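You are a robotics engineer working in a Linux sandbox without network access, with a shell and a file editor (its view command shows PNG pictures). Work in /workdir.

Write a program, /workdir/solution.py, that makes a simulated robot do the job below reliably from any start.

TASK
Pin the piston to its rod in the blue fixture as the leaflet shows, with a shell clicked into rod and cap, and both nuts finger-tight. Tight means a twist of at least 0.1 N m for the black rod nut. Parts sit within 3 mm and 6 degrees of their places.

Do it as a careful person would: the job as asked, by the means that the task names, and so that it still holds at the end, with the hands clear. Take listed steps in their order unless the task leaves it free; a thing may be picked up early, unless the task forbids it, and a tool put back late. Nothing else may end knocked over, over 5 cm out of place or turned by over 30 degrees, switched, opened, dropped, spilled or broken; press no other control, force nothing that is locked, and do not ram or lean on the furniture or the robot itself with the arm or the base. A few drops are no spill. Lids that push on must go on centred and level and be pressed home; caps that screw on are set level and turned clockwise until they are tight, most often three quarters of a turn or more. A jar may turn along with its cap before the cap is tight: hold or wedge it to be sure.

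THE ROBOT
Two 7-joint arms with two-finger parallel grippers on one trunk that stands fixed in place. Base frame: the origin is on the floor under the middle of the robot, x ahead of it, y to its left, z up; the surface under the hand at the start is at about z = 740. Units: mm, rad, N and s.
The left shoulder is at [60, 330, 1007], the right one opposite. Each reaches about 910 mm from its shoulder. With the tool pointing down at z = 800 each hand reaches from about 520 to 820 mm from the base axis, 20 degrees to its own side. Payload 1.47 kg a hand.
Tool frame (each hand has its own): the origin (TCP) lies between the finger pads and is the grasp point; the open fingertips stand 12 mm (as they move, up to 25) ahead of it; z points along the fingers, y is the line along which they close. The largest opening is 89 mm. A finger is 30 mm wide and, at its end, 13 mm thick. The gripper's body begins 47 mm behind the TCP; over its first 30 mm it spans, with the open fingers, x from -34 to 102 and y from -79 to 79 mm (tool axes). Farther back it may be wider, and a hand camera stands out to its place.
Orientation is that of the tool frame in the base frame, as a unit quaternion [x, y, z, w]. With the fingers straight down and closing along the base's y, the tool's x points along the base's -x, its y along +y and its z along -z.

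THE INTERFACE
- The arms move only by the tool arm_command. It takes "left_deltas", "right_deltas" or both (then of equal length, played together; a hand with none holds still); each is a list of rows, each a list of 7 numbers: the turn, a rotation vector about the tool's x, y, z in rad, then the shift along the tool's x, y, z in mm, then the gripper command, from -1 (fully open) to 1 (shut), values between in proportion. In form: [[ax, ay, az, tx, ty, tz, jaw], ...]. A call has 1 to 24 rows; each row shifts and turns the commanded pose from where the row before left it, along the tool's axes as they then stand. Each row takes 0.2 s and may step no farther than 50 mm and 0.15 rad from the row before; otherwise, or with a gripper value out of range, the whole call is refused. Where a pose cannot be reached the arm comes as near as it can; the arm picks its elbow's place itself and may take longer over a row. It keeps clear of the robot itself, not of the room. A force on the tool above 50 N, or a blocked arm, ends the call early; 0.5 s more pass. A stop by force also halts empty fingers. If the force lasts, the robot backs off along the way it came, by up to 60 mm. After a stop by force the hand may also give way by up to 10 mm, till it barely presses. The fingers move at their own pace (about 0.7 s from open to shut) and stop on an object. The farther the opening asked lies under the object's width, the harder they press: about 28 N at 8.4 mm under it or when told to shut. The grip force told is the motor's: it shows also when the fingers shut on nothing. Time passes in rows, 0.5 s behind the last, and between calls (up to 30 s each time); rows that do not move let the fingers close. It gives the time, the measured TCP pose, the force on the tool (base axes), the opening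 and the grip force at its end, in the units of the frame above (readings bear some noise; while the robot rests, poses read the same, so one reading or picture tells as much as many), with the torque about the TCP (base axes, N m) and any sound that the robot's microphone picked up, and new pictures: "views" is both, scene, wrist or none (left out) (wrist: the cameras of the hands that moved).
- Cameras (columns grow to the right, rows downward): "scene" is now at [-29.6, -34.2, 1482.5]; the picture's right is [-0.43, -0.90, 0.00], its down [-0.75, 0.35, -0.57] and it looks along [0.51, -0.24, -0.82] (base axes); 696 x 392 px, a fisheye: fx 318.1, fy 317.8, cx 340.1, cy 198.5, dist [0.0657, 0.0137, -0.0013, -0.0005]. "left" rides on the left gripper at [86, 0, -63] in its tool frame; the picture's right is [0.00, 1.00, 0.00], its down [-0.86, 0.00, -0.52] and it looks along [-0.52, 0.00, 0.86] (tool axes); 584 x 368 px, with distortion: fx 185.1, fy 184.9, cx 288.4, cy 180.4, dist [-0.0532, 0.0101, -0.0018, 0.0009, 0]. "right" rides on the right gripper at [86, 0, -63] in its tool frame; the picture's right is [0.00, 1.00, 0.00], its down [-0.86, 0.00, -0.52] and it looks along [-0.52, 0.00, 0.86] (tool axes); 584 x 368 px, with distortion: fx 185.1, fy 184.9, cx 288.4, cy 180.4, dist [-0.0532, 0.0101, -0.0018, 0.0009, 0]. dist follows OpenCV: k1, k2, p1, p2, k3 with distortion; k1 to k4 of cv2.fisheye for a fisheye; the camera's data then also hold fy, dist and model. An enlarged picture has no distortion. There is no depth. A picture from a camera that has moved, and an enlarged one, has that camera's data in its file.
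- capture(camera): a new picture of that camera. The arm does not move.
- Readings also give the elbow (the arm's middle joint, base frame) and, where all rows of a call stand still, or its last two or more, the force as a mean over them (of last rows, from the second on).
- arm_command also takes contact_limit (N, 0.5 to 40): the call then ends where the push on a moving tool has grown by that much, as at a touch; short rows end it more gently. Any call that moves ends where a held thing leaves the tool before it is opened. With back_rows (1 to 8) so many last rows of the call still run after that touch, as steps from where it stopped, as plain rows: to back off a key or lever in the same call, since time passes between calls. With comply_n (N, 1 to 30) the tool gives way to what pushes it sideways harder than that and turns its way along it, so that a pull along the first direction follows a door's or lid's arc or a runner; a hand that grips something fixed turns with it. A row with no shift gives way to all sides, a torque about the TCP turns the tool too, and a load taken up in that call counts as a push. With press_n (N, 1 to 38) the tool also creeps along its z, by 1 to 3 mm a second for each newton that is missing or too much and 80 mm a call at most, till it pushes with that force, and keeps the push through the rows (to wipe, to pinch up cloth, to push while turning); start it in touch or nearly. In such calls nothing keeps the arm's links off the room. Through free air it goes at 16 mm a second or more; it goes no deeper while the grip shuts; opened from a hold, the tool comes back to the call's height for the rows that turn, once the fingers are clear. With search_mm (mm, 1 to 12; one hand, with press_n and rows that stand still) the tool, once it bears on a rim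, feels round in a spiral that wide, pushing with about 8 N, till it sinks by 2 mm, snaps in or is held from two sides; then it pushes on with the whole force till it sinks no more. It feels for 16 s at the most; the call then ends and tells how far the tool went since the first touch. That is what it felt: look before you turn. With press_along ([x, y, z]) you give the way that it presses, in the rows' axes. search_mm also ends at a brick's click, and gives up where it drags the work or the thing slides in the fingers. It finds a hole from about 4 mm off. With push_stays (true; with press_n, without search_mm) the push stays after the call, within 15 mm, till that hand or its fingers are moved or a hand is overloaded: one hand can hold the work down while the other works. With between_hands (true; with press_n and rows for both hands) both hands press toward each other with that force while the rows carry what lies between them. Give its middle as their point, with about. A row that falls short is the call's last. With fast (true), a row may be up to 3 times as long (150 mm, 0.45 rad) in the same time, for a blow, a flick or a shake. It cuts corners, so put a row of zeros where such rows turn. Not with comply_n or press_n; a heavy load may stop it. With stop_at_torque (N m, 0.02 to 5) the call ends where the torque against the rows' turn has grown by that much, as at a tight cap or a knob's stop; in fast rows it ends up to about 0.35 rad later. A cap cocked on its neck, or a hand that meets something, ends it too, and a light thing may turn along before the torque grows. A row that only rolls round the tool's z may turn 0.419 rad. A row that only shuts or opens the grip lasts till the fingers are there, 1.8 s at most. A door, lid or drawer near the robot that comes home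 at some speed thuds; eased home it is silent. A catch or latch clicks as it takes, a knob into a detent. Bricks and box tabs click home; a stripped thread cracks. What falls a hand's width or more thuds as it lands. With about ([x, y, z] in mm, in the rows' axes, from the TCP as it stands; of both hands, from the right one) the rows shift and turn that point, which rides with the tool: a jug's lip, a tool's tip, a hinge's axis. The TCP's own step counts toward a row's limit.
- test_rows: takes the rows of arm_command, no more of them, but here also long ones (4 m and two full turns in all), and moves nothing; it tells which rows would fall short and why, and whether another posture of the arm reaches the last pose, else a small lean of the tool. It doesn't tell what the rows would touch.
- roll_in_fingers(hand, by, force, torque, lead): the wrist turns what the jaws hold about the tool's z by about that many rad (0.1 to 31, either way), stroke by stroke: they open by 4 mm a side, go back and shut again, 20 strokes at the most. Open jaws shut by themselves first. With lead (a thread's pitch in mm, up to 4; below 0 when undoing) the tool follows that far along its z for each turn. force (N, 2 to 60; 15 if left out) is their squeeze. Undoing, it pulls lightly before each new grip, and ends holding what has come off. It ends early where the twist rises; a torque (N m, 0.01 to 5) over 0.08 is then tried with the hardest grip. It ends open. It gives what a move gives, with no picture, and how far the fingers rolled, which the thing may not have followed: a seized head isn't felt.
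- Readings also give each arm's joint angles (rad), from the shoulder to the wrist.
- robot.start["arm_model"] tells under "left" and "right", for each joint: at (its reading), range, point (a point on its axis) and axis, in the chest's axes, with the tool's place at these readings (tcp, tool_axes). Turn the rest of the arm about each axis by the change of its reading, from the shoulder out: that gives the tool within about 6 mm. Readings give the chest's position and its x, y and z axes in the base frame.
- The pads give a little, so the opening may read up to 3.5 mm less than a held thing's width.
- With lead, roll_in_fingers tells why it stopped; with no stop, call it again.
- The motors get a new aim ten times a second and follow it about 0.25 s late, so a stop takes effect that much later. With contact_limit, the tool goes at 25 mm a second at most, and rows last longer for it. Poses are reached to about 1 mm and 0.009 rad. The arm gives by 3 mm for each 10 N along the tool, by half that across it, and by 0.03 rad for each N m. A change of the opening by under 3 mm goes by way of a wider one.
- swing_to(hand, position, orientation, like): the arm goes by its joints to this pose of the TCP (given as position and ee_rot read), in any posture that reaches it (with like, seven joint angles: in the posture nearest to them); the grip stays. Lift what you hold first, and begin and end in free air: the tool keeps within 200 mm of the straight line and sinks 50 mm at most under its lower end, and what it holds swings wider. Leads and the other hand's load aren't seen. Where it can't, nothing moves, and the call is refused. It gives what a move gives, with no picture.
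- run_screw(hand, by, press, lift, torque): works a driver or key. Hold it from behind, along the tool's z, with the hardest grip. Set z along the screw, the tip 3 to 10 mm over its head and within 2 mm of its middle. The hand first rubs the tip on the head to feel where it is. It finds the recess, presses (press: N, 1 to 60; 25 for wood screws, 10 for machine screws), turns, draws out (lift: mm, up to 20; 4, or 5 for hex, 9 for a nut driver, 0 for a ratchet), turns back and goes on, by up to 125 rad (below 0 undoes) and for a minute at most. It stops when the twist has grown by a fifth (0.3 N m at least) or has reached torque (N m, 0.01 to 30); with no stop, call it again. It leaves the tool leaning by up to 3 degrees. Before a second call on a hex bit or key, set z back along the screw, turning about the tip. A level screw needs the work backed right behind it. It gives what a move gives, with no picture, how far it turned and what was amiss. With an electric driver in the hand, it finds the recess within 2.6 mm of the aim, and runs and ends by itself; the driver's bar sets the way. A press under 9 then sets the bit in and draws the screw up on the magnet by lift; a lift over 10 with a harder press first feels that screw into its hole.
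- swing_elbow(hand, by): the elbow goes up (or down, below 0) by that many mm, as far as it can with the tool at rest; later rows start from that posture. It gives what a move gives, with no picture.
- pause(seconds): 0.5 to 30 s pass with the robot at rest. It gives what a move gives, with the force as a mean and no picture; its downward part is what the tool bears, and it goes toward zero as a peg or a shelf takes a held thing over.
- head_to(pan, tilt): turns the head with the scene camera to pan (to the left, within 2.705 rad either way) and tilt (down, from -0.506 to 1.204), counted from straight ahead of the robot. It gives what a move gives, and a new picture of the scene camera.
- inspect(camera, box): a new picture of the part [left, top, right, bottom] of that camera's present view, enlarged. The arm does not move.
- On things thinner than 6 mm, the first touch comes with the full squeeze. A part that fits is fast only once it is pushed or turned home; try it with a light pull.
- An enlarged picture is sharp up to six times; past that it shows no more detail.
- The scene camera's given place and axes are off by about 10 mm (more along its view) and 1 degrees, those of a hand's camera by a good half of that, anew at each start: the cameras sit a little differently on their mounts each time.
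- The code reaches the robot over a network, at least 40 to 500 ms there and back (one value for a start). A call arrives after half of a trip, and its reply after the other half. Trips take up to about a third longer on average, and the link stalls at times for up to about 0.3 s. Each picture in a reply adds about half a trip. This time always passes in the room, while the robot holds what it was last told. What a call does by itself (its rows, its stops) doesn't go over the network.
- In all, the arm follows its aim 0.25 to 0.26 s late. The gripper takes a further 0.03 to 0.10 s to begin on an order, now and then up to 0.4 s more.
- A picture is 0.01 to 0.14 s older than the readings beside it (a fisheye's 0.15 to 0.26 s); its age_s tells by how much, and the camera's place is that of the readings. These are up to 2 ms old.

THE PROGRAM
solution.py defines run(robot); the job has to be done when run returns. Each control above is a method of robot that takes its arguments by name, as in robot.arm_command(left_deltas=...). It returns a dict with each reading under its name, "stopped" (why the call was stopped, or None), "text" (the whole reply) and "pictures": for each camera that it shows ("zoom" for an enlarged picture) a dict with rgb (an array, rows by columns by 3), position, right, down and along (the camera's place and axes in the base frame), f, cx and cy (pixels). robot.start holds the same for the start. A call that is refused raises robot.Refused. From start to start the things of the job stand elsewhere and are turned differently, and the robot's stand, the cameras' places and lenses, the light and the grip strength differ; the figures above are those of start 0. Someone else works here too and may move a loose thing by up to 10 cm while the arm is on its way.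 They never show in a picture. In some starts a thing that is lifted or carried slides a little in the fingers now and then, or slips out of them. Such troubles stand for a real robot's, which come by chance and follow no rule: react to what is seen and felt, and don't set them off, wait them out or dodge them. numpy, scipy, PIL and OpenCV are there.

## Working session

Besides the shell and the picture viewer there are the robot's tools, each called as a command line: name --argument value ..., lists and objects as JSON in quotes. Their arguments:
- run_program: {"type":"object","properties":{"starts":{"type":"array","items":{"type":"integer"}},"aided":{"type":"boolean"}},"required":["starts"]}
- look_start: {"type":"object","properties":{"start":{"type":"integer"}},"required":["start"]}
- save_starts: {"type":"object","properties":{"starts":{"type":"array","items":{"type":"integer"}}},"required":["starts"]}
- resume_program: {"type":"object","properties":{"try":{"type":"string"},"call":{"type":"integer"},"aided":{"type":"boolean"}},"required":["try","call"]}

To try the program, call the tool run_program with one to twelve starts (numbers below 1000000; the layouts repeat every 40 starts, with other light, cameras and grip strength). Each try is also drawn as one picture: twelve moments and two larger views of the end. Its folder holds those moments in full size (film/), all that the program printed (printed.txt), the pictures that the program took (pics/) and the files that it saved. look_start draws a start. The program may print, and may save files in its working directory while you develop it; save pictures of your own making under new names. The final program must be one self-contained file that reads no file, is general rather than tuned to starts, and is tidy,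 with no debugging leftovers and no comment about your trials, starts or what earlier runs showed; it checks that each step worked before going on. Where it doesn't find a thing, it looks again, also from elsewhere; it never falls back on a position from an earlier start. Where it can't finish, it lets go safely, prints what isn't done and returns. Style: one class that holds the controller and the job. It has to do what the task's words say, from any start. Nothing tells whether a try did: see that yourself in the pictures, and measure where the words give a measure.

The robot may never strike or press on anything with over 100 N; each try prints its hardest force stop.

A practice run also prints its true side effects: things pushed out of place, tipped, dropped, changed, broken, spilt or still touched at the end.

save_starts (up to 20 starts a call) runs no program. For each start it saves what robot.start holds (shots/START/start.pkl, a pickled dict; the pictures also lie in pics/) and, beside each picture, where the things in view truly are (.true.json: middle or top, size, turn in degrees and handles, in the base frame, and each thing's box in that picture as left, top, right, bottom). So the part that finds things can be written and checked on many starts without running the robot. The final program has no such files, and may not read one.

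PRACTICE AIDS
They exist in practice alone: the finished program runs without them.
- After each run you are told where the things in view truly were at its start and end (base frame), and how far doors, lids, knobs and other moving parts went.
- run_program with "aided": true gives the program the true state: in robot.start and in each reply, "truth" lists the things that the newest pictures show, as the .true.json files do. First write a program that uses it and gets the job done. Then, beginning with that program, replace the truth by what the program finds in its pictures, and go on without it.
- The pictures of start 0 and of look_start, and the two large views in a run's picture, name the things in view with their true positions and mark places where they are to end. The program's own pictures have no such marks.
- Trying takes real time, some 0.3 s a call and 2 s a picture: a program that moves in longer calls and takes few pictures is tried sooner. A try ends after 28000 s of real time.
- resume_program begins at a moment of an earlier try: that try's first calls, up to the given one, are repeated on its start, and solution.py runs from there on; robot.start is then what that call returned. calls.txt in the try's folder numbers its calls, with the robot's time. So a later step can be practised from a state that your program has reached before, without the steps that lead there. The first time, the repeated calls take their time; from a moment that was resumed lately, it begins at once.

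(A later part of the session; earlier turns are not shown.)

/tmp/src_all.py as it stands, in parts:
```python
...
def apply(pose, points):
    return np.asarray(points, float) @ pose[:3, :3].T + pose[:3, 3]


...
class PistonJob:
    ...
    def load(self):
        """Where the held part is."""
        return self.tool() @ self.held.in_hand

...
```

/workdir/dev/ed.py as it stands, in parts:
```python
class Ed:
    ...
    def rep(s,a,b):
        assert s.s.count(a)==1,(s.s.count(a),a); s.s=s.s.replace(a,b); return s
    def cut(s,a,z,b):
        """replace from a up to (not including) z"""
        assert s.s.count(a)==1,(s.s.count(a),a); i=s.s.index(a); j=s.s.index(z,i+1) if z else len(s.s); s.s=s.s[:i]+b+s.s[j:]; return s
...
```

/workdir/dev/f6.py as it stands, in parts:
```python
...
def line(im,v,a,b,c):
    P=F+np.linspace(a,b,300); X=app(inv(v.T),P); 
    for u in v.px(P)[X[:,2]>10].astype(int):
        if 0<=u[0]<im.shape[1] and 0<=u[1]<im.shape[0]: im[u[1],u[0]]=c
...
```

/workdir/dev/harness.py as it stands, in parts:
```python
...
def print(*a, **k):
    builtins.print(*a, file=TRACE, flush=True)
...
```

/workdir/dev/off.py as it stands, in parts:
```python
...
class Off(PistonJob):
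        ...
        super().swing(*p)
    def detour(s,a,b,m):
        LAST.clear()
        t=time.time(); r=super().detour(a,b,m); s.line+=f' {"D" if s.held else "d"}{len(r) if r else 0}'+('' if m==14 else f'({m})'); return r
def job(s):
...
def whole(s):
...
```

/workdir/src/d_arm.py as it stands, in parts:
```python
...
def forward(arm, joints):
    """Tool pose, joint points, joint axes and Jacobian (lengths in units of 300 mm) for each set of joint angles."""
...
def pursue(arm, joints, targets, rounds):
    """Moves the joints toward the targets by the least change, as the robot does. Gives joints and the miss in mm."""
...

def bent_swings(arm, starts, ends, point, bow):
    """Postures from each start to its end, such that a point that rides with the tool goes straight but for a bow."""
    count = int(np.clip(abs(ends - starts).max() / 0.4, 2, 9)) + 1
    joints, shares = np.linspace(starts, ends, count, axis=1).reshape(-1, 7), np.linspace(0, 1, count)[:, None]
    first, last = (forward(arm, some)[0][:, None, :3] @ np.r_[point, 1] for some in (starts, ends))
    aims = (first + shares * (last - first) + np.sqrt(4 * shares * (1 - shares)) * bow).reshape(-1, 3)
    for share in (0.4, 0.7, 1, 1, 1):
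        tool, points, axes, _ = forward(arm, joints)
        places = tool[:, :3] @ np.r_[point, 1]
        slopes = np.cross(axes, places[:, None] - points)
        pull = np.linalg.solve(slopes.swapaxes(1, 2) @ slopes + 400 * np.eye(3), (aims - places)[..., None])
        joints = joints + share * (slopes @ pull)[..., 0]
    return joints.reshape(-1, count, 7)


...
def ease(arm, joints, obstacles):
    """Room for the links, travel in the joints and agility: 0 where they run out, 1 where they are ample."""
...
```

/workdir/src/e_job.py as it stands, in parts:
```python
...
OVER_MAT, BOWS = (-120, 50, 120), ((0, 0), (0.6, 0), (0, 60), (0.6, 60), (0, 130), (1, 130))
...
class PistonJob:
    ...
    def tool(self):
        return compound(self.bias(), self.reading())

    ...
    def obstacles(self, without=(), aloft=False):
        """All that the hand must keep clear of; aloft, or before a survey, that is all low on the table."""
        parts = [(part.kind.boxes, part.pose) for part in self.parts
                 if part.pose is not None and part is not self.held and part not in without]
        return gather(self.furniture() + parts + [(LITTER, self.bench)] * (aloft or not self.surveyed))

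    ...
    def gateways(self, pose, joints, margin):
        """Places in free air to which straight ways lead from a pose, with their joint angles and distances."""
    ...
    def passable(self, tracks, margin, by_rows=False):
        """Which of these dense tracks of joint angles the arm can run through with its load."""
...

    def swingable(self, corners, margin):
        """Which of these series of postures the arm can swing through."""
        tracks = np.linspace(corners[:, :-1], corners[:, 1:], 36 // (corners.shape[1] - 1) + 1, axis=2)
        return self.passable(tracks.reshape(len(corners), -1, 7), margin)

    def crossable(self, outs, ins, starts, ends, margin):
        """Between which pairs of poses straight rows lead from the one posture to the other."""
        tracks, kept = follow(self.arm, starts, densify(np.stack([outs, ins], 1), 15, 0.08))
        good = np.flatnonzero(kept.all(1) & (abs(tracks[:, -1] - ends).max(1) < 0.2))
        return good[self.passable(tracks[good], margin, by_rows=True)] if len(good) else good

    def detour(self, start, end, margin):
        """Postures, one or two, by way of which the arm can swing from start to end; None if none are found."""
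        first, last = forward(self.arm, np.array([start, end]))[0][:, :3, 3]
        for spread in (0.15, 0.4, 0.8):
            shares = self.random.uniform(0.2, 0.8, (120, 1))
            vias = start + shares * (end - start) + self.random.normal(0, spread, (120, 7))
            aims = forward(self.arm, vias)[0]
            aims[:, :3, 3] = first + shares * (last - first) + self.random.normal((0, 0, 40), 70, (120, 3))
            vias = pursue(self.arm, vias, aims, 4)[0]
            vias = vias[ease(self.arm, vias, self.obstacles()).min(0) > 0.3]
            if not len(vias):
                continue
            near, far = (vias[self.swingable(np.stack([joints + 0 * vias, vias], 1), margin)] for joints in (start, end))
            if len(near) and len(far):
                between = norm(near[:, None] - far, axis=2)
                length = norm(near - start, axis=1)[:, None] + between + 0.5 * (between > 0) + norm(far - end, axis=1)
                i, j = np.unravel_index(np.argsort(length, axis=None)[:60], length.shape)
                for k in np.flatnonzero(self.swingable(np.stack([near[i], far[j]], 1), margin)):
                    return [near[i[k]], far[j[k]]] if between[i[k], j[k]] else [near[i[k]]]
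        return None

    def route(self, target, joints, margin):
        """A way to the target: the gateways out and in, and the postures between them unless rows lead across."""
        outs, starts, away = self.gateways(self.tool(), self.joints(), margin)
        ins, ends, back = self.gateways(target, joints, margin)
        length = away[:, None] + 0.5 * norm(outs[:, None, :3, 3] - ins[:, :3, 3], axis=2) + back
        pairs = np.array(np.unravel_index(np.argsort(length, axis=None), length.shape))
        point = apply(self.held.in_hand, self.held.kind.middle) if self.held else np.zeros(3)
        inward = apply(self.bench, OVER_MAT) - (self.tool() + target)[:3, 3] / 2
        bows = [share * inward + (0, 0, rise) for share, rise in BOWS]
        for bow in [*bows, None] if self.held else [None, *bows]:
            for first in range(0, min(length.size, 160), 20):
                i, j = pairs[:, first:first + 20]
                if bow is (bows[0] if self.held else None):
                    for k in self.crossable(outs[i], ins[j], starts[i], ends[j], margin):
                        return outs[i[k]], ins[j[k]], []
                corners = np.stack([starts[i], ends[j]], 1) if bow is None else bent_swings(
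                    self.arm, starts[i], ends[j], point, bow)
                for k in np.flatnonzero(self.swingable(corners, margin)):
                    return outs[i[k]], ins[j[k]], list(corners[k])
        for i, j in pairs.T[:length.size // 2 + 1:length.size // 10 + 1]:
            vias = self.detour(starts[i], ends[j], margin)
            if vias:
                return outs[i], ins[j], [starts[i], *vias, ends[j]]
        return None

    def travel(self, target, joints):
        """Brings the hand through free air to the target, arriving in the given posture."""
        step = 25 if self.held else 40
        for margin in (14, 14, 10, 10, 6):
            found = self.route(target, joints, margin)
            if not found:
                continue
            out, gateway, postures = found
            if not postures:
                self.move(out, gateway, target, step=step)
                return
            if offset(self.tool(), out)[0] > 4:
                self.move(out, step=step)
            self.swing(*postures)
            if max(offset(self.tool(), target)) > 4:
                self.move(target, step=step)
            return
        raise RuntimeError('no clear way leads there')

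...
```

View /tmp/v.png

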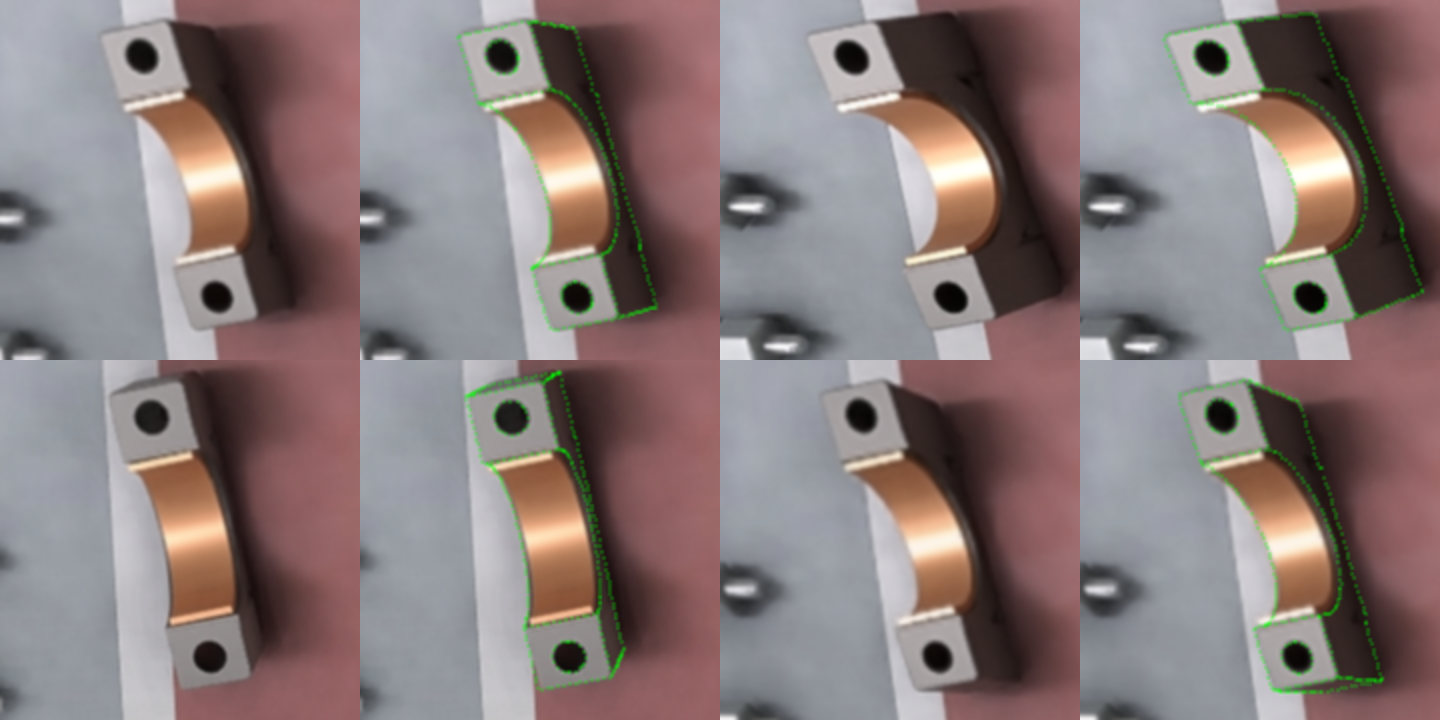

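```bash
cd /workdir; cat > /tmp/e.py <<'E'
exec(open('/workdir/dev/ed.py').read())
with Ed('d_arm.py') as e:
    e.rep('''def bent_swings(''','''def filled_in(corners, count=36):
    """Each series of postures with so many steps in all between its corners."""
    legs = np.linspace(corners[:, :-1], corners[:, 1:], count // (corners.shape[1] - 1), False, axis=2)
    return np.concatenate([legs.reshape(len(corners), -1, 7), corners[:, -1:]], 1)


def bent_swings(''')
with Ed('e_job.py') as e:
    e.cut('''    def swingable(self''','''    def crossable(''','''    def swingable(self, corners, margin):
        """Which of these series of postures the arm can swing through."""
        return self.passable(filled_in(corners), margin)

''')
    e.rep('''    def route(self''','''    def hazard(self, corners):
        """For each series of postures, how long the load stays how high up and how far off the middle of the mat."""
        tracks = filled_in(corners, 18)
        loads = inv(self.bench) @ forward(self.arm, tracks[:, 1:].reshape(-1, 7))[0] @ self.held.in_hand
        x, y, z = (loads[:, :3] @ np.r_[self.held.kind.middle, 1]).T
        outside = np.hypot(x - x.clip(-210, -50), y - y.clip(-60, 120))
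        return ((z + 2 * outside).reshape(len(tracks), -1) ** 2 * norm(np.diff(tracks, axis=1), axis=2)).sum(1)

    def tightened(self, corners, margin):
        """Bends a series of postures bit by bit, so that a load that slips on the way does not fall far or astray."""
        corners, shares = filled_in(np.array([corners]), 6)[0], np.linspace(0, 1, 7)[:, None]
        for spread in np.geomspace(0.25, 0.05, 40) if self.held else ():
            peaks, widths = self.random.uniform((0, 0.1), (1, 0.5), (200, 1, 1, 2)).transpose(3, 0, 1, 2)
            bumps = np.exp(-((shares - peaks) / widths) ** 2) * (shares % 1 > 0)
            trials = corners + bumps * self.random.normal(0, spread, (200, 1, 7))
            trials[0] = corners
            order = np.argsort(self.hazard(trials))
            trials = trials[order[:order.argmin() + 1][:50:3]]
            corners = next(iter(trials[self.swingable(trials, margin)]), corners)
        return list(corners)

    def route(self''')
    e.rep("return outs[i], ins[j], [starts[i], *vias, ends[j]]","return outs[i], ins[j], self.tightened([starts[i], *vias, ends[j]], margin)")
E
python3 /tmp/e.py; cat > dev/o_risk.py <<'E'
exec(open('/workdir/dev/off.py').read())
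_travel=Off.travel
def travel(s,target,joints):
    n=len(s.robot.trace); t=s.robot.t; a=s.tool(); c=time.process_time(); k=len(s.line)
    _travel(s,target,joints)
    if s.held and len(s.robot.trace)>n:
        P=apply(inv(s.bench),(forward(s.arm,np.array(s.robot.trace[n:]))[0]@s.held.in_hand@np.r_[s.held.kind.middle,1])[:,:3])
        E=apply(inv(s.bench),[apply(T@s.held.in_hand,s.held.kind.middle) for T in (a,target)])
        R=np.maximum([P[:,2].max()-E[:,2].max(),P[:,0].max()-max(E[:,0].max(),-50),min(E[:,1].min(),-100)-P[:,1].min(),P[:,1].max()-max(E[:,1].max(),130)],0)
        if R.max()>40: print('R',s.held.name,s.line[k:],f't{s.robot.t-t:.0f} cpu{time.process_time()-c:.0f} up/ledge/wall/left',R.round().astype(int),P[::len(P)//5+1].round().astype(int).tolist())
Off.travel=travel
for s in map(int,sys.argv[1:]): whole(s)
E
cat > dev/risk.sh <<'E'
(OMP_NUM_THREADS=1 python3 dev/o_risk.py ${A:-1 12 21} > /tmp/r1.txt &  OMP_NUM_THREADS=1 python3 dev/o_risk.py ${B:-32 35 17} > /tmp/r2.txt; wait); grep -h "^R" /tmp/r[12].txt | sed 's/, /,/g'; grep -ho "TROUBLE[^|]*\|[0-9]*s n[0-9]*" /tmp/r[12].txt | tr '\n' ' '
E
bash dev/risk.sh
```

```text
R cap  b[0,0,0] t10 cpu1 up/ledge/wall/left [122   0   0   0] [[50,83,69],[-74,111,175],[-84,49,163],[-95,-20,150],[-104,-83,139]]
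R piston  D2 t27 cpu7 up/ledge/wall/left [60  0  0  0] [[-154,17,85],[-149,65,110],[-191,88,104],[-169,28,130],[-134,49,98]]
R pin  D2 t29 cpu7 up/ledge/wall/left [66  0  0  0] [[-139,-95,75],[-219,-47,98],[-132,-12,73],[-90,81,76],[-60,84,81]]
R shell  D1 t17 cpu6 up/ledge/wall/left [100   0   0   0] [[-210,113,61],[-147,24,71],[-208,63,98],[-87,30,164],[-25,-98,177]]
R cap  D2 t15 cpu7 up/ledge/wall/left [188  92   0   0] [[-20,-136,76],[28,-95,195],[63,-16,233],[-34,103,165],[-97,114,107]]
R cap  b[0,0,0] t22 cpu2 up/ledge/wall/left [64  0  0  0] [[-140,133,70],[-143,84,109],[-146,69,98],[-149,53,88],[-153,38,77]]
R nut  b[0,0,0] t15 cpu1 up/ledge/wall/left [47  0  0  0] [[-134,-4,57],[-117,-4,107],[-89,-9,152],[-60,-13,197],[-32,-18,235]]
R piston  b[20,12,24] t25 cpu2 up/ledge/wall/left [75  0  0  0] [[-230,56,84],[-168,54,120],[-141,36,107],[-115,42,128],[-102,37,131]]
R pin  D2 t43 cpu9 up/ledge/wall/left [43  0  0  0] [[-139,-94,75],[-212,-26,77],[-83,-32,110],[-134,129,91],[-147,82,76]]
R cap  b[0,0,0] t23 cpu2 up/ledge/wall/left [57  0  0  0] [[-151,212,67],[-104,179,99],[-87,170,89],[-89,163,88],[-79,155,79]]
R pin  D0 D0 D2 t38 cpu7 up/ledge/wall/left [51  0  0  0] [[-140,-99,78],[-201,-84,78],[-143,-60,92],[-146,88,84],[-140,-18,71]]
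R shell  t21 cpu4 up/ledge/wall/left [ 51 128   0  22] [[-200,66,70],[-32,151,121],[98,107,218],[124,-2,263],[59,-48,240]]
R cap  b[0,0,0] t22 cpu1 up/ledge/wall/left [64  0  0  0] [[-91,89,70],[-132,77,108],[-139,64,98],[-145,51,87],[-151,37,77]]
R piston  b[15,22,83] t28 cpu3 up/ledge/wall/left [107   0   0   0] [[-214,25,80],[-146,43,171],[-100,16,145],[-98,26,163],[-110,52,98]]
R pin  D2 t33 cpu6 up/ledge/wall/left [122  50  41   0] [[-140,-95,75],[-64,-101,157],[0,-141,147],[-127,-63,103],[-153,-21,75]]
R pin  D2 t29 cpu9 up/ledge/wall/left [150  24  32   0] [[-140,-94,75],[-73,-132,162],[-26,-119,206],[-66,-56,149],[-142,18,81]]
R piston  b[0,0,0] t11 cpu1 up/ledge/wall/left [66  0  0  0] [[-138,11,85],[-127,13,96],[-117,15,108],[-105,17,119],[-95,17,130]]
R pin  D2 t29 cpu7 up/ledge/wall/left [150  24  32   0] [[-140,-94,75],[-73,-132,162],[-26,-119,206],[-66,-56,149],[-142,18,81]]
R cap  b[0,0,0] t14 cpu1 up/ledge/wall/left [64  0  0  0] [[-238,14,69],[-232,42,109],[-224,34,100],[-217,24,89],[-208,14,78]]
100s n529 60s n478 51s n452 55s n448 60s n408 47s n371 
```

```bash
cd /workdir; cat > /tmp/e.py <<'E'
exec(open('/workdir/dev/ed.py').read())
with Ed('d_arm.py') as e:
    e.rep("count // (corners.shape[1] - 1), False","max(1, count // (corners.shape[1] - 1)), False")
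with Ed('e_job.py') as e:
    e.cut('''    def detour(self''','''    def overlook_XX''' if 0 else '''    def travel(self''','''    def hazard(self, corners):
        """The length of each series of postures; with a load, weighted by how far it would fall or go astray."""
        tracks = filled_in(corners, 18)
        steps = norm(np.diff(tracks, axis=1), axis=2)
        if self.held:
            loads = inv(self.bench) @ forward(self.arm, tracks[:, 1:].reshape(-1, 7))[0] @ self.held.in_hand
            x, y, z = (loads[:, :3] @ np.r_[self.held.kind.middle, 1]).T
            steps *= (z + 2 * np.hypot(x - x.clip(-210, -50), y - y.clip(-60, 120))).reshape(steps.shape) ** 2
        return steps.sum(1)

    def detour(self, start, end, inward, margin):
        """Postures through which the arm can swing from start to end in a roundabout way; None if none are found."""
        first, last = forward(self.arm, np.array([start, end]))[0][:, :3, 3]
        found = []
        for spread in (0.15, 0.4, 0.8, 0.4):
            shares, pulls = self.random.uniform((0.2, 0), (0.8, 1.5), (120, 1, 2)).transpose(2, 0, 1)
            vias = start + shares * (end - start) + self.random.normal(0, spread, (120, 7))
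            aims = forward(self.arm, vias)[0]
            aims[:, :3, 3] = first + shares * (last - first) + pulls * inward + self.random.normal(0, 70, (120, 3))
            vias = pursue(self.arm, vias, aims, 4)[0]
            vias = vias[ease(self.arm, vias, self.obstacles()).min(0) > 0.3]
            near, far = (vias[self.swingable(np.stack([joints + 0 * vias, vias], 1), margin)]
                         for joints in (start, end)) if len(vias) else ((), ())
            series = np.array([(start, one, other, end) for one in near[:30] for other in far[:30]])
            if len(series):
                series = series[np.argsort(self.hazard(series))[:60]]
                found += list(series[self.swingable(series, margin)][:1])
            if found and not self.held:
                break
        return found[self.hazard(np.array(found)).argmin()] if found else None

    def tightened(self, corners, margin):
        """Bends a series of postures bit by bit to lessen its hazard for the load."""
        if not self.held:
            return corners
        corners = filled_in(corners[None], 6)[0]
        shares = np.linspace(0, 1, len(corners))[:, None]
        for spread in np.geomspace(0.25, 0.05, 30):
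            peaks, widths = self.random.uniform((0, 0.1), (1, 0.5), (200, 1, 1, 2)).transpose(3, 0, 1, 2)
            bumps = np.exp(-((shares - peaks) / widths) ** 2) * (shares % 1 > 0)
            trials = corners + bumps * self.random.normal(0, spread, (200, 1, 7))
            trials[0] = corners
            order = np.argsort(self.hazard(trials))
            trials = trials[order[:order.argmin() + 1][:50:3]]
            corners = next(iter(trials[self.swingable(trials, margin)]), corners)
        return corners

    def route(self, target, joints, margin):
        """A way to the target: the gateways out and in, and the postures between them unless rows lead across."""
        outs, starts, away = self.gateways(self.tool(), self.joints(), margin)
        ins, ends, back = self.gateways(target, joints, margin)
        length = away[:, None] + 0.5 * norm(outs[:, None, :3, 3] - ins[:, :3, 3], axis=2) + back
        pairs = np.array(np.unravel_index(np.argsort(length, axis=None), length.shape))
        point = apply(self.held.in_hand, self.held.kind.middle) if self.held else np.zeros(3)
        inward = apply(self.bench, OVER_MAT) - (self.tool() + target)[:3, 3] / 2
        for rank, bow in enumerate([*BOWS, None] if self.held else [None, *BOWS]):
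            for first in range(0, min(length.size, 160), 20):
                i, j = pairs[:, first:first + 20]
                for k in self.crossable(outs[i], ins[j], starts[i], ends[j], margin) if rank == 0 else ():
                    return outs[i[k]], ins[j[k]], []
                series = np.stack([starts[i], ends[j]], 1) if bow is None else bent_swings(
                    self.arm, starts[i], ends[j], point, bow[0] * inward + (0, 0, bow[1]))
                for k in np.flatnonzero(self.swingable(series, margin)):
                    return outs[i[k]], ins[j[k]], self.tightened(series[k], margin) if rank else series[k]
        for i, j in pairs.T[:length.size // 2 + 1:length.size // 10 + 1]:
            corners = self.detour(starts[i], ends[j], inward, margin)
            if corners is not None:
                return outs[i], ins[j], self.tightened(corners, margin)
        return None

''')
    e.rep("if not postures:","if not len(postures):")
E
python3 /tmp/e.py; sed -i 's/def detour(s,a,b,m):/def detour(s,a,b,w,m):/; s/super().detour(a,b,m)/super().detour(a,b,w,m)/; s/{len(r) if r else 0}/{0 if r is None else 2}/' dev/off.py; bash dev/risk.sh
```

```text
R cap  b[0,0,0] t10 cpu1 up/ledge/wall/left [122   0   0   0] [[50,83,69],[-74,111,175],[-84,49,163],[-95,-20,150],[-104,-83,139]]
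R piston  D2 t27 cpu8 up/ledge/wall/left [58  0  0  0] [[-154,17,85],[-137,-20,102],[-103,-6,107],[-100,84,110],[-91,64,99]]
R pin  D0 D0 D0 D0 D0 D0 D0 D2 t39 cpu17 up/ledge/wall/left [81  7  0  0] [[-141,-99,77],[-177,-25,95],[-216,-66,88],[-170,36,75],[-45,64,91]]
R shell  b[-1,60,166] t16 cpu4 up/ledge/wall/left [109   0   0   0] [[-206,110,66],[-186,37,71],[-168,-15,75],[-197,-50,79],[-84,-79,145]]
R cap  D2 t19 cpu5 up/ledge/wall/left [133   0   0   0] [[-21,-136,77],[-130,-15,180],[-210,-19,112],[-193,10,106],[-160,83,74]]
R cap  b[0,0,0] t22 cpu2 up/ledge/wall/left [64  0  0  0] [[-140,133,70],[-143,84,109],[-146,69,98],[-150,54,88],[-153,38,77]]
R nut  b[0,0,0] t15 cpu1 up/ledge/wall/left [47  0  0  0] [[-134,-5,57],[-117,-9,107],[-89,-19,152],[-60,-29,197],[-32,-38,236]]
R piston  b[20,12,24] t23 cpu4 up/ledge/wall/left [66  0  0  0] [[-230,56,84],[-185,-55,95],[-117,-1,95],[-104,15,119],[-103,38,87]]
R pin  D0 D0 D2 t38 cpu9 up/ledge/wall/left [115   0   0   0] [[-146,-101,76],[-127,51,165],[-192,-11,90],[-146,71,80],[-64,93,75]]
R cap  b[0,0,0] t23 cpu2 up/ledge/wall/left [57  0  0  0] [[-151,212,68],[-104,179,100],[-87,170,89],[-89,163,89],[-79,155,79]]
R pin  D2 t31 cpu7 up/ledge/wall/left [54  0  0  0] [[-140,-94,75],[-188,-53,111],[-210,-35,89],[-151,97,75],[-79,108,77]]
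R shell  b[-20,17,103] t27 cpu6 up/ledge/wall/left [16  0  0 60] [[-200,66,71],[-78,142,94],[-104,190,77],[-40,106,92],[-73,102,153]]
R cap  b[0,0,0] t22 cpu2 up/ledge/wall/left [64  0  0  0] [[-91,88,70],[-132,76,109],[-139,63,98],[-145,50,87],[-151,37,77]]
R piston  b[15,22,83] t32 cpu5 up/ledge/wall/left [74  0  0  0] [[-214,25,80],[-179,71,125],[-132,93,120],[-107,94,105],[-115,113,85]]
R pin  D2 t25 cpu7 up/ledge/wall/left [81  0  0  0] [[-140,-94,75],[-90,-35,142],[-181,-5,83],[-91,87,85],[-113,39,86]]
R cap  b[0,0,0] t23 cpu1 up/ledge/wall/left [43  0  0  0] [[-234,-39,68],[-234,-42,91],[-233,-34,97],[-243,-36,79],[-246,-36,75]]
R piston  b[0,0,0] t11 cpu1 up/ledge/wall/left [66  0  0  0] [[-138,11,85],[-127,13,96],[-117,15,108],[-105,17,119],[-95,17,130]]
R pin  D2 t25 cpu7 up/ledge/wall/left [81  0  0  0] [[-140,-94,75],[-90,-35,142],[-181,-5,83],[-91,87,85],[-113,39,86]]
R cap  b[0,0,0] t14 cpu2 up/ledge/wall/left [64  0  0  0] [[-238,14,70],[-232,42,110],[-224,34,100],[-217,24,89],[-208,14,78]]
111s n525 68s n475 61s n453 67s n438 50s n412 48s n374 
```

```bash
cd /workdir; sed -n '/^def blocks/,$p' src/a_geometry.py | head -90; grep -n "def hand_axes" -A6 src/a_geometry.py
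```

```text
def blocks(items):
    return Record(pose=np.array([pose for pose, _ in items]), half=np.array([half for _, half in items]))


def gather(placed):
    """One set of boxes from (boxes, pose) pairs."""
    return Record(pose=np.concatenate([pose @ boxes.pose for boxes, pose in placed]),
                  half=np.concatenate([boxes.half for boxes, _ in placed]))


def point_distance(points, boxes):
    """Distance of every point (... x 3) from every box (last axis of the result)."""
    axes = boxes.pose[:, :3, :3]
    local = points @ axes.transpose(1, 0, 2).reshape(3, -1) - (boxes.pose[:, None, :3, 3] @ axes).ravel()
    beyond = np.maximum(abs(local) - boxes.half.ravel(), 0).reshape(*points.shape[:-1], -1, 3)
    return np.sqrt(np.einsum('...i,...i', beyond, beyond))


def separation(pose_a, half_a, pose_b, half_b):
    """Widest gap between paired boxes along any separating axis; negative where they overlap."""
    axes_a = pose_a[:, :3, :3].swapaxes(1, 2)
    rotation = axes_a @ pose_b[:, :3, :3]
    centre = (axes_a @ (pose_b[:, :3, 3] - pose_a[:, :3, 3])[..., None])
    own, other = np.broadcast_to(np.eye(3), rotation.shape), rotation.swapaxes(1, 2)
    axes = np.concatenate([own, other, np.cross(own[:, :, None], other[:, None]).reshape(-1, 9, 3)], 1)
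    length = norm(axes, axis=2)
    gaps = (abs(axes @ centre) - abs(axes) @ half_a[..., None] - abs(axes @ rotation) @ half_b[..., None])[..., 0]
    return np.where(length > 1e-3, gaps / np.maximum(length, 1e-3), -np.inf).max(1)


def clearance(poses, moving, fixed, far=20.0):
    """Least gap (up to far) between the moving boxes, put at each of the poses, and the fixed ones."""
    flat = poses.reshape(-1, 4, 4)
    least = np.full(len(flat), float(far))
    for first in range(0, len(flat), 500):
        placed = flat[first:first + 500, None] @ moving.pose
        reach = norm(moving.half, axis=1)[:, None] + far
        which, a, b = np.nonzero(point_distance(placed[..., :3, 3], fixed) < reach)
        gaps = separation(placed[which, a], moving.half[a], fixed.pose[b], fixed.half[b])
        np.minimum.at(least, first + which, gaps)
    return least.reshape(poses.shape[:-2])


# ---------------------------------------------------------------- meshes, for finding things in pictures

def loft(rings, closed=False):
    """Skin over equally long rings of points; open ends get lids."""
    rings = np.asarray(rings, float)
    count, size = rings.shape[:2]
    faces = []
    for i in range(count if closed else count - 1):
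        for j in range(size):
            a, b = i * size + j, i * size + (j + 1) % size
            c, d = (i + 1) % count * size + (j + 1) % size, (i + 1) % count * size + j
            faces += [(a, b, c), (a, c, d)]
    if not closed:
        last = (count - 1) * size
        for j in range(1, size - 1):
            faces += [(0, j + 1, j), (last, last + j, last + j + 1)]
    points, faces = rings.reshape(-1, 3), np.array(faces)
    return points, faces if np.linalg.det(points[faces]).sum() > 0 else faces[:, ::-1]


def prism(outline, axis, low, high):
    return loft([np.insert(np.array(outline, float), axis, level, axis=1) for level in (low, high)])


def cuboid(x0, x1, y0, y1, z0, z1):
    return prism([(x0, y0), (x1, y0), (x1, y1), (x0, y1)], Z, z0, z1)


def lathe(profile, axis, centre=(0, 0), arc=None, count=24):
    """A closed (radius, height) profile turned about an axis."""
    radius, height = np.array(profile, float).T
    angles = np.linspace(*np.radians(arc), count + 1) if arc else np.arange(count) * 2 * np.pi / count
    return loft([np.insert(np.outer(radius, (np.cos(a), np.sin(a))) + centre, axis, height, axis=1)
                 for a in angles], closed=not arc)


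def tube(inner, outer, low, high, axis, centre=(0, 0), arc=None, count=24):
    return lathe([(inner, low), (outer, low), (outer, high), (inner, high)], axis, centre, arc, count)


def post(profile, centre=(0, 0), count=16):
    """An upright solid with the given (radius, height) sections."""
    angles = np.arange(count) * 2 * np.pi / count
    circle = np.c_[np.cos(angles), np.sin(angles)]
    return loft([np.insert(radius * circle + centre, Z, height, axis=1) for radius, height in profile])


62:def hand_axes(azimuth, tilt):
63-    """Tool pointing down with its camera toward the azimuth, then tilted to point that way."""
64-    return turn(Z, azimuth) @ turn(Y, -tilt) @ turn(X, 180)
65-
66-
67-def densify(ways, step, angle=0.12):
68-    """Fills ways (count x corners x 4 x 4) with poses no farther apart than step and angle."""
```

```bash
cd /workdir && ls src dev && wc -l src/*.py && cat src/f_handling.py
```

```text
dev:
armview.py
b1.py
b2.py
b3.py
base.py
build.py
bundle.py
cases.py
dimfit.py
drops.sh
e1.py
e2.py
e3.py
e4.py
ed.py
f1.py
f2.py
f3.py
f4.py
f5.py
f6.py
f7.py
fake.py
fix.pkl
fix2.pkl
geo.py
h1.py
h2.py
harness.py
he17.pkl
inhand.py
k1.py
k2.py
kin.py
lib.py
models.py
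mont.py
nogrip.py
o_all.py
o_risk.py
o_room.py
off.py
p_all.py
parts.pkl
plib.py
refusals.pkl
risk.sh
room.txt
seg.sh
state.py
sum.sh
t_all.py
t_collect.py
t_creep.py
t_drop.py
t_fold.py
t_nut.py
t_prec.py
t_ref.py
t_swing.py
tr.sh
tri.py
v4.py
why.py

src:
a_geometry.py
b_models.py
c_vision.py
d_arm.py
e_job.py
f_handling.py
g_steps.py
h_whole.py
z_run.py
   236 src/a_geometry.py
   261 src/b_models.py
   325 src/c_vision.py
   135 src/d_arm.py
   514 src/e_job.py
   307 src/f_handling.py
   270 src/g_steps.py
    57 src/h_whole.py
     4 src/z_run.py
  2109 total

    # ------------------------------------------------------------ choosing grips

    @staticmethod
    def cramp(ways, gaps, fixed, least):
        """The cost of the hand's nearness to things along each way, at its opening; infinite where it would touch."""
        cost = np.full(len(ways), np.inf)
        table, others = (Record(pose=fixed.pose[some], half=fixed.half[some]) for some in (np.s_[:1], np.s_[1:]))
        for gap in np.unique(gaps):
            hand, left = hand_boxes(gap), np.flatnonzero(gaps == gap)
            left = left[clearance(ways[left], hand, table, far=2).min(1) > least]
            left = left[clearance(ways[left, 0], hand, others, far=2) > least]
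            if len(left):
                room = clearance(densify(ways[left], 14), hand, others, far=10).min(1)
                cost[left] = np.where(room > least, 3 * (1 - room / 10) ** 2, np.inf)
        return cost

    def options(self, part, paths, grips, picking=False, ignoring=(), least=1.0, near=None):
        """For each path and each grip, the cheapest way of the tool, with its cost and its first joint angles.

        A path leads the part from free air to where it rests; for picking it is run backward. Postures are
        preferred that lie near the given joint angles, a set for each grip, or else near the present ones.
        """
        fixed = self.obstacles(without=[part, *ignoring])
        holds = part.kind.symmetry @ np.array([grip.pose for grip in grips])[:, None]
        ways = paths[:, None, None, ::-1] @ holds[:, :, None]
        shape, ways = ways.shape[:3], ways.reshape(-1, *paths.shape[1:])
        ways = np.concatenate([ways[:, :1] @ shift(z=-STANDOFF), ways], 1)
        cost, widths, openings = (np.broadcast_to(column[:, None], shape).flatten() for column in
                                  np.array([(grip.cost, grip.width, grip.opening) for grip in grips]).T)
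        cost += self.cramp(ways[:, 1::-1], openings, fixed, least)
        good = np.isfinite(cost)
        cost[good] += self.cramp(ways[good, 1:], widths[good], fixed, least)
        good, joints = np.isfinite(cost), np.zeros((len(ways), 7))
        ways = ways if picking else ways[:, ::-1]
        near = np.broadcast_to(self.joints() if near is None else near[:, None], (*shape, 7)).reshape(-1, 7)
        if good.any():
            effort, joints[good] = best_postures(self.arm, ways[good], fixed, near[good], 0.05 * least)
            cost[good] += effort
        best = cost.reshape(shape).argmin(2) + np.arange(0, len(ways), shape[2]).reshape(shape[:2])
        return Record(cost=cost[best], ways=ways[best], joints=joints[best])

    def free_spots(self, part, for_long=False):
        """Places on the mat where the part can be laid down with room for the hand, the best first."""
        spots = apply(self.bench, [(x, y, 20) for x in range(-230, 41, 15) for y in range(-140, 181, 15)])
        fixed = gather([(self.obstacles(without=[part]), np.eye(4))] + [(LANE, self.bench)] * for_long)
        room = point_distance(spots, Record(pose=fixed.pose[1:], half=fixed.half[1:])).min(1)
        merit = np.minimum(room, part.kind.size / 2 + 45) - 0.08 * norm(spots - (480, -270, TABLE), axis=1)
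        for _ in range(4):
            spot = spots[merit.argmax()]
            merit[norm(spots - spot, axis=1) < 60] = -np.inf
            yield frame((*spot[:2], self.bench[Z, 3]))

    def layings(self, part, spot, rests):
        """Paths that lay the part down at the spot, clear of other things."""
        kind = part.kind
        poses = np.array([spot @ turn(Z, yaw) @ shift(*-apply(rest, kind.middle)[:2]) @ rest
                          for rest in rests for yaw in headings(kind, rest, 30)])
        poses = poses[clearance(shift(z=12) @ poses, kind.boxes, self.obstacles(without=[part])) > 10]
        return lowering(poses)

    def plan(self, part, paths, grips, ignoring=()):
        """How to pick the part up, and where to lay it down first if that grip is not among those that serve a path."""
        every = part.kind.grips
        puts = self.options(part, paths, every, False, ignoring)
        direct = np.where([grips in (None, grip.name) for grip in every], puts.cost.min(0), np.inf)
        near = np.where(np.isfinite(direct)[:, None], puts.joints[puts.cost.argmin(0), range(len(every))], self.joints())
        picks = self.options(part, lowering(part.pose[None]), every, True, ignoring, near=near)
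        if np.isinf(picks.cost).all() or np.isinf(direct).all():
            return None
        total, laying = picks.cost[0] + direct, None
        for spot in self.free_spots(part) if total.min() > 14 else ():
            layings = self.layings(part, spot, part.kind.rests)
            if not len(layings):
                continue
            there, ahead = self.options(part, layings, every).cost, direct
            for _ in range(2):
                onward = there + (there + ahead).min(1, keepdims=True) + 3
                ahead = np.minimum(direct, onward.min(0))
            totals = picks.cost + onward
            if totals.min() < total.min():
                total, laying = totals.min(0), layings[totals.min(1).argmin()]
            if total.min() < 22:
                break
        best = total.argmin()
        return Record(cost=total[best], grip=every[best], way=picks.ways[0, best], joints=picks.joints[0, best],
                      laying=laying, put=puts.ways[puts.cost[:, best].argmin(), best]) if np.isfinite(total[best]) else None

    def in_the_way(self, part, paths, grips):
        """The loose part that most hinders bringing this one along a path."""
        loose = [other for other in self.loose() if other is not part]
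        plan = self.plan(part, paths, grips, loose)
        if not plan or not loose:
            raise RuntimeError(f'no grip was found for the {part.name}')
        poses = np.concatenate([densify(way[None], 15)[0] for way in (plan.way, plan.put)])
        hand = hand_boxes(plan.grip.opening)
        return min(loose, key=lambda other: clearance(poses, hand, gather([(other.kind.boxes, other.pose)])).min())

    # ------------------------------------------------------------ handling parts

    def aim(self, pose):
        """Where the tool must be for the held part to have this pose."""
        return pose @ inv(self.held.in_hand)

    def load(self):
        """Where the held part is."""
        return self.tool() @ self.held.in_hand

    def locate(self, part, spread, within=8, share=0.55):
        """Brings the pose of a part that is not in the hand up to date."""
        seen = self.measure(part, spread)
        if seen.share < share or offset(seen.pose, part.pose)[0] > within:
            raise RuntimeError(f'the {part.name} is not where it should be')
        part.pose = seen.pose

    def grasp(self, part, grip):
        """Goes in from the standoff and shuts the fingers on the part."""
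        aim = part.pose @ grip.pose
        self.way_out = [aim @ shift(z=-STANDOFF)]
        self.glide(aim @ shift(z=-35))
        if self.feel(aim @ shift(z=-3), 5, step=5) or self.feel(aim, 5):
            if offset(self.tool(), aim)[0] > 3:
                raise RuntimeError(f'the fingers met something on their way to the {part.name}')
            self.move(shift(z=1) @ self.aimed)
        self.set_gap(0)
        if not -4.5 < self.gap() - grip.width < 3:
            self.set_gap(grip.opening)
            raise RuntimeError(f'the fingers missed the {part.name}')
        error = untwist(inv(self.tool()) @ aim) * (1, 0, 1, 0, 1, 0)
        self.held, self.grip, part.in_hand, self.way_out = part, grip, twist(error) @ inv(grip.pose), []

    def pick(self, part, plan):
        """Takes a close look at the part, grips it and lifts it."""
        part.pose, self.grip = plan.way[1] @ inv(plan.grip.pose), plan.grip
        self.set_gap(plan.grip.opening)
        self.travel(plan.way[0], plan.joints)
        self.locate(part, ON_TABLE)
        self.grasp(part, plan.grip)
        self.move(*self.aimed @ inv(plan.way[1]) @ plan.way[2:], step=15)
        self.check_load()

    def take_back(self, part, path, grips):
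        """Draws a part that does not sit right out of its place, along the path by which it came."""
        offered = [grip for grip in part.kind.grips if grips in (None, grip.name)]
        picks = self.options(part, np.array([[*path[:-1], part.pose]]), offered, picking=True)
        best = picks.cost.argmin()
        if np.isinf(picks.cost[0, best]):
            raise RuntimeError(f'the fingers cannot get at the {part.name}')
        self.pick(part, Record(grip=offered[best], way=picks.ways[0, best], joints=picks.joints[0, best]))

    def approach(self, part, path, grips):
        """Brings the empty hand to the start of a part's path with the easiest of the grips, and gives that grip."""
        ways = self.options(part, np.array([path]), grips)
        best = ways.cost.argmin()
        if np.isinf(ways.cost[0, best]):
            raise RuntimeError(f'the fingers cannot get at the {part.name}')
        start = ways.ways[0, best, 0]
        self.set_gap(grips[best].opening)
        self.travel(start, ways.joints[0, best])
        self.way_out = [start]
        return inv(path[0]) @ start

    def distrust_grip(self):
        """Makes the grip that was last chosen, and those like it, less likely to be chosen again."""
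        for kind in {id(part.kind): part.kind for part in self.parts}.values():
            if any(grip is self.grip for grip in kind.grips):
                for grip in kind.grips:
                    grip.cost += 1.5 * any(offset(grip.pose, like)[1] < 12 for like in kind.symmetry @ self.grip.pose)

    def check_load(self):
        """Measures how the part lies in the hand; gives how far (mm, degrees) that is from what was thought."""
        part, before = self.held, self.held.in_hand
        near = [turn(Y, angle) for angle in (0, -4, 4, -9, 9)]
        seen = self.measure(part, IN_HAND, near)
        if seen.share < 0.65:
            far = [frame(depth * CAMERA[:3, Z]) @ turn(Y, angle)
                   for depth in range(-16, 41, 8) for angle in range(-90, 91, 10)]
            part.in_hand = self.measure(part, IN_HAND, far, reach=40).in_hand
            seen = max(seen, self.measure(part, IN_HAND, near), key=lambda result: result.share)
        part.in_hand = seen.in_hand if seen.share > 0.5 else before
        if seen.share <= 0.5:
            raise RuntimeError(f'the {part.name} does not show in the hand')
        return offset(before, part.in_hand)

    def carry(self, paths):
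        """Carries the held part to the start of the easiest of the paths, and gives that path."""
        part = self.held
        for _ in range(3):
            grip = Record(**{**vars(self.grip), 'pose': inv(part.in_hand), 'cost': 0.0})
            puts = self.options(part, paths, [grip], least=-1)
            best = puts.cost.argmin()
            if np.isinf(puts.cost[best]):
                break
            part.in_hand = inv(puts.ways[best, 0, 0]) @ paths[best, 0]
            self.travel(puts.ways[best, 0, 0], puts.joints[best, 0])
            if max(self.check_load()) < 3:
                self.way_out = [self.aim(pose) for pose in paths[best, -2::-1]]
                return paths[best]
        raise RuntimeError(f'the {part.name} lies badly in the hand')

    def check_grip(self):
        """Makes sure that the held part has not slid so far that it could not be worked with."""
        holds = self.held.kind.symmetry @ self.grip.pose
        distance, angle = min((offset(inv(self.held.in_hand), hold) for hold in holds), key=sum)
        if distance > 7 or angle > 35:
            raise RuntimeError(f'the {self.held.name} has slid in the fingers')

    def release(self):
        self.held.pose, self.held = self.load(), None
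        self.way_out = [self.aimed @ shift(z=-STANDOFF)]
        self.set_gap(self.grip.opening)

    def back_off(self):
        way, self.way_out = self.way_out, []
        if way:
            self.move(*way, step=15)

    def set_down(self, paths):
        part, place = self.held, self.carry(paths)[-1]
        if self.feel(self.aim(shift(z=6) @ place), 5, step=5):
            raise RuntimeError(f'something lies where the {part.name} was to be laid')
        self.feel(self.aim(shift(z=-4) @ place), 2, step=1)
        self.release()
        part.pose = place
        self.back_off()

    def bring(self, part, paths, grips=None, nested=False):
        """Gets the part into the hand with a grip that serves one of the paths, regripping on the table as needed."""
        for _ in range(6):
            if part.pose is None:
                raise RuntimeError(f'the {part.name} is not to be seen')
            plan = self.plan(part, paths, grips)
            if plan:
                self.pick(part, plan)
                if plan.laying is None:
                    return
                self.set_down(plan.laying[None])
            elif nested:
                break
            elif part.pose[Z, :3] @ part.kind.rests[0][Z, :3] > 0.9 or not self.tip_over(part):
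                self.clear_away(self.in_the_way(part, paths, grips))
            self.survey()
        raise RuntimeError(f'the {part.name} cannot be gripped as it must be')

    def clear_away(self, part, nested=True):
        """Lays the part, right side up, where there is room."""
        for spot in self.free_spots(part, for_long=True):
            paths = self.layings(part, spot, part.kind.rests[:1])
            if len(paths):
                self.bring(part, paths, nested=nested)
                self.set_down(paths)
                return
        raise RuntimeError(f'there is no room to lay the {part.name} down')

    def tip_over(self, part):
        """Lets go of a fallen part just above the table, as nearly right side up as the hand can hold it."""
        kind, spot = part.kind, next(self.free_spots(part))
        picks = self.options(part, lowering(part.pose[None]), kind.grips, picking=True)
        usable = np.flatnonzero(np.isfinite(picks.cost[0]))
        for lean, height in ((0, 7), (25, 7), (40, 7), (25, 14), (40, 14), (55, 7), (55, 14), (100, 7), (100, 14)):
            rests = [resting(kind.shape, turn(axis, lean) @ kind.rests[0], height) for axis in (X, Y)]
            paths = self.layings(part, spot, rests)
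            if len(usable) and len(paths):
                cost = picks.cost[0, usable] + self.options(part, paths, [kind.grips[i] for i in usable]).cost.min(0)
                best = usable[cost.argmin()]
                if np.isfinite(cost.min()):
                    self.pick(part, Record(grip=kind.grips[best], way=picks.ways[0, best], joints=picks.joints[0, best]))
                    self.set_down(paths)
                    return True
        return False

    def set_down_by_touch(self):
        """Lowers a part whose pose in the hand is not known onto a free spot, and lets go where it touches."""
        part, spot = self.held, next(self.free_spots(self.held))
        poses = np.array([shift(z=part.kind.size + 40) @ spot @ hand_axes(azimuth, tilt)
                          for azimuth in range(0, 360, 30) for tilt in (0, 20)])
        ways = np.stack([poses, shift(z=-part.kind.size) @ poses], 1)
        cost, joints = best_postures(self.arm, ways, self.obstacles(), self.joints())
        above = poses[cost.argmin()]
        self.travel(above, joints[cost.argmin()])
        self.feel(shift(z=-part.kind.size - 12) @ above, 3, step=4)
        self.release()
        part.pose, self.surveyed, self.way_out = None, False, [above]
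        self.back_off()

    def recover(self):
        """Frees the hand after a step has gone wrong; what it still holds is laid down."""
        part, self.held = self.held, None
        if part:
            self.set_gap(0)
            if self.gap() > 2:
                self.held, part.place = part, None
                if self.gap() < self.grip.width - 4.5:
                    self.grip = Record(**{**vars(self.grip), 'width': self.gap() + 1})
            elif not part.place:
                part.pose, self.surveyed = None, False
        self.back_off()
        if self.held:
            try:
                self.check_load()
                spots = self.free_spots(part)
                self.set_down(np.concatenate([self.layings(part, spot, part.kind.rests) for spot in spots]))
            except RuntimeError:
                if not self.held or self.gap() < self.grip.width - 4.5:
                    raise
                self.back_off()
                self.set_down_by_touch()
```

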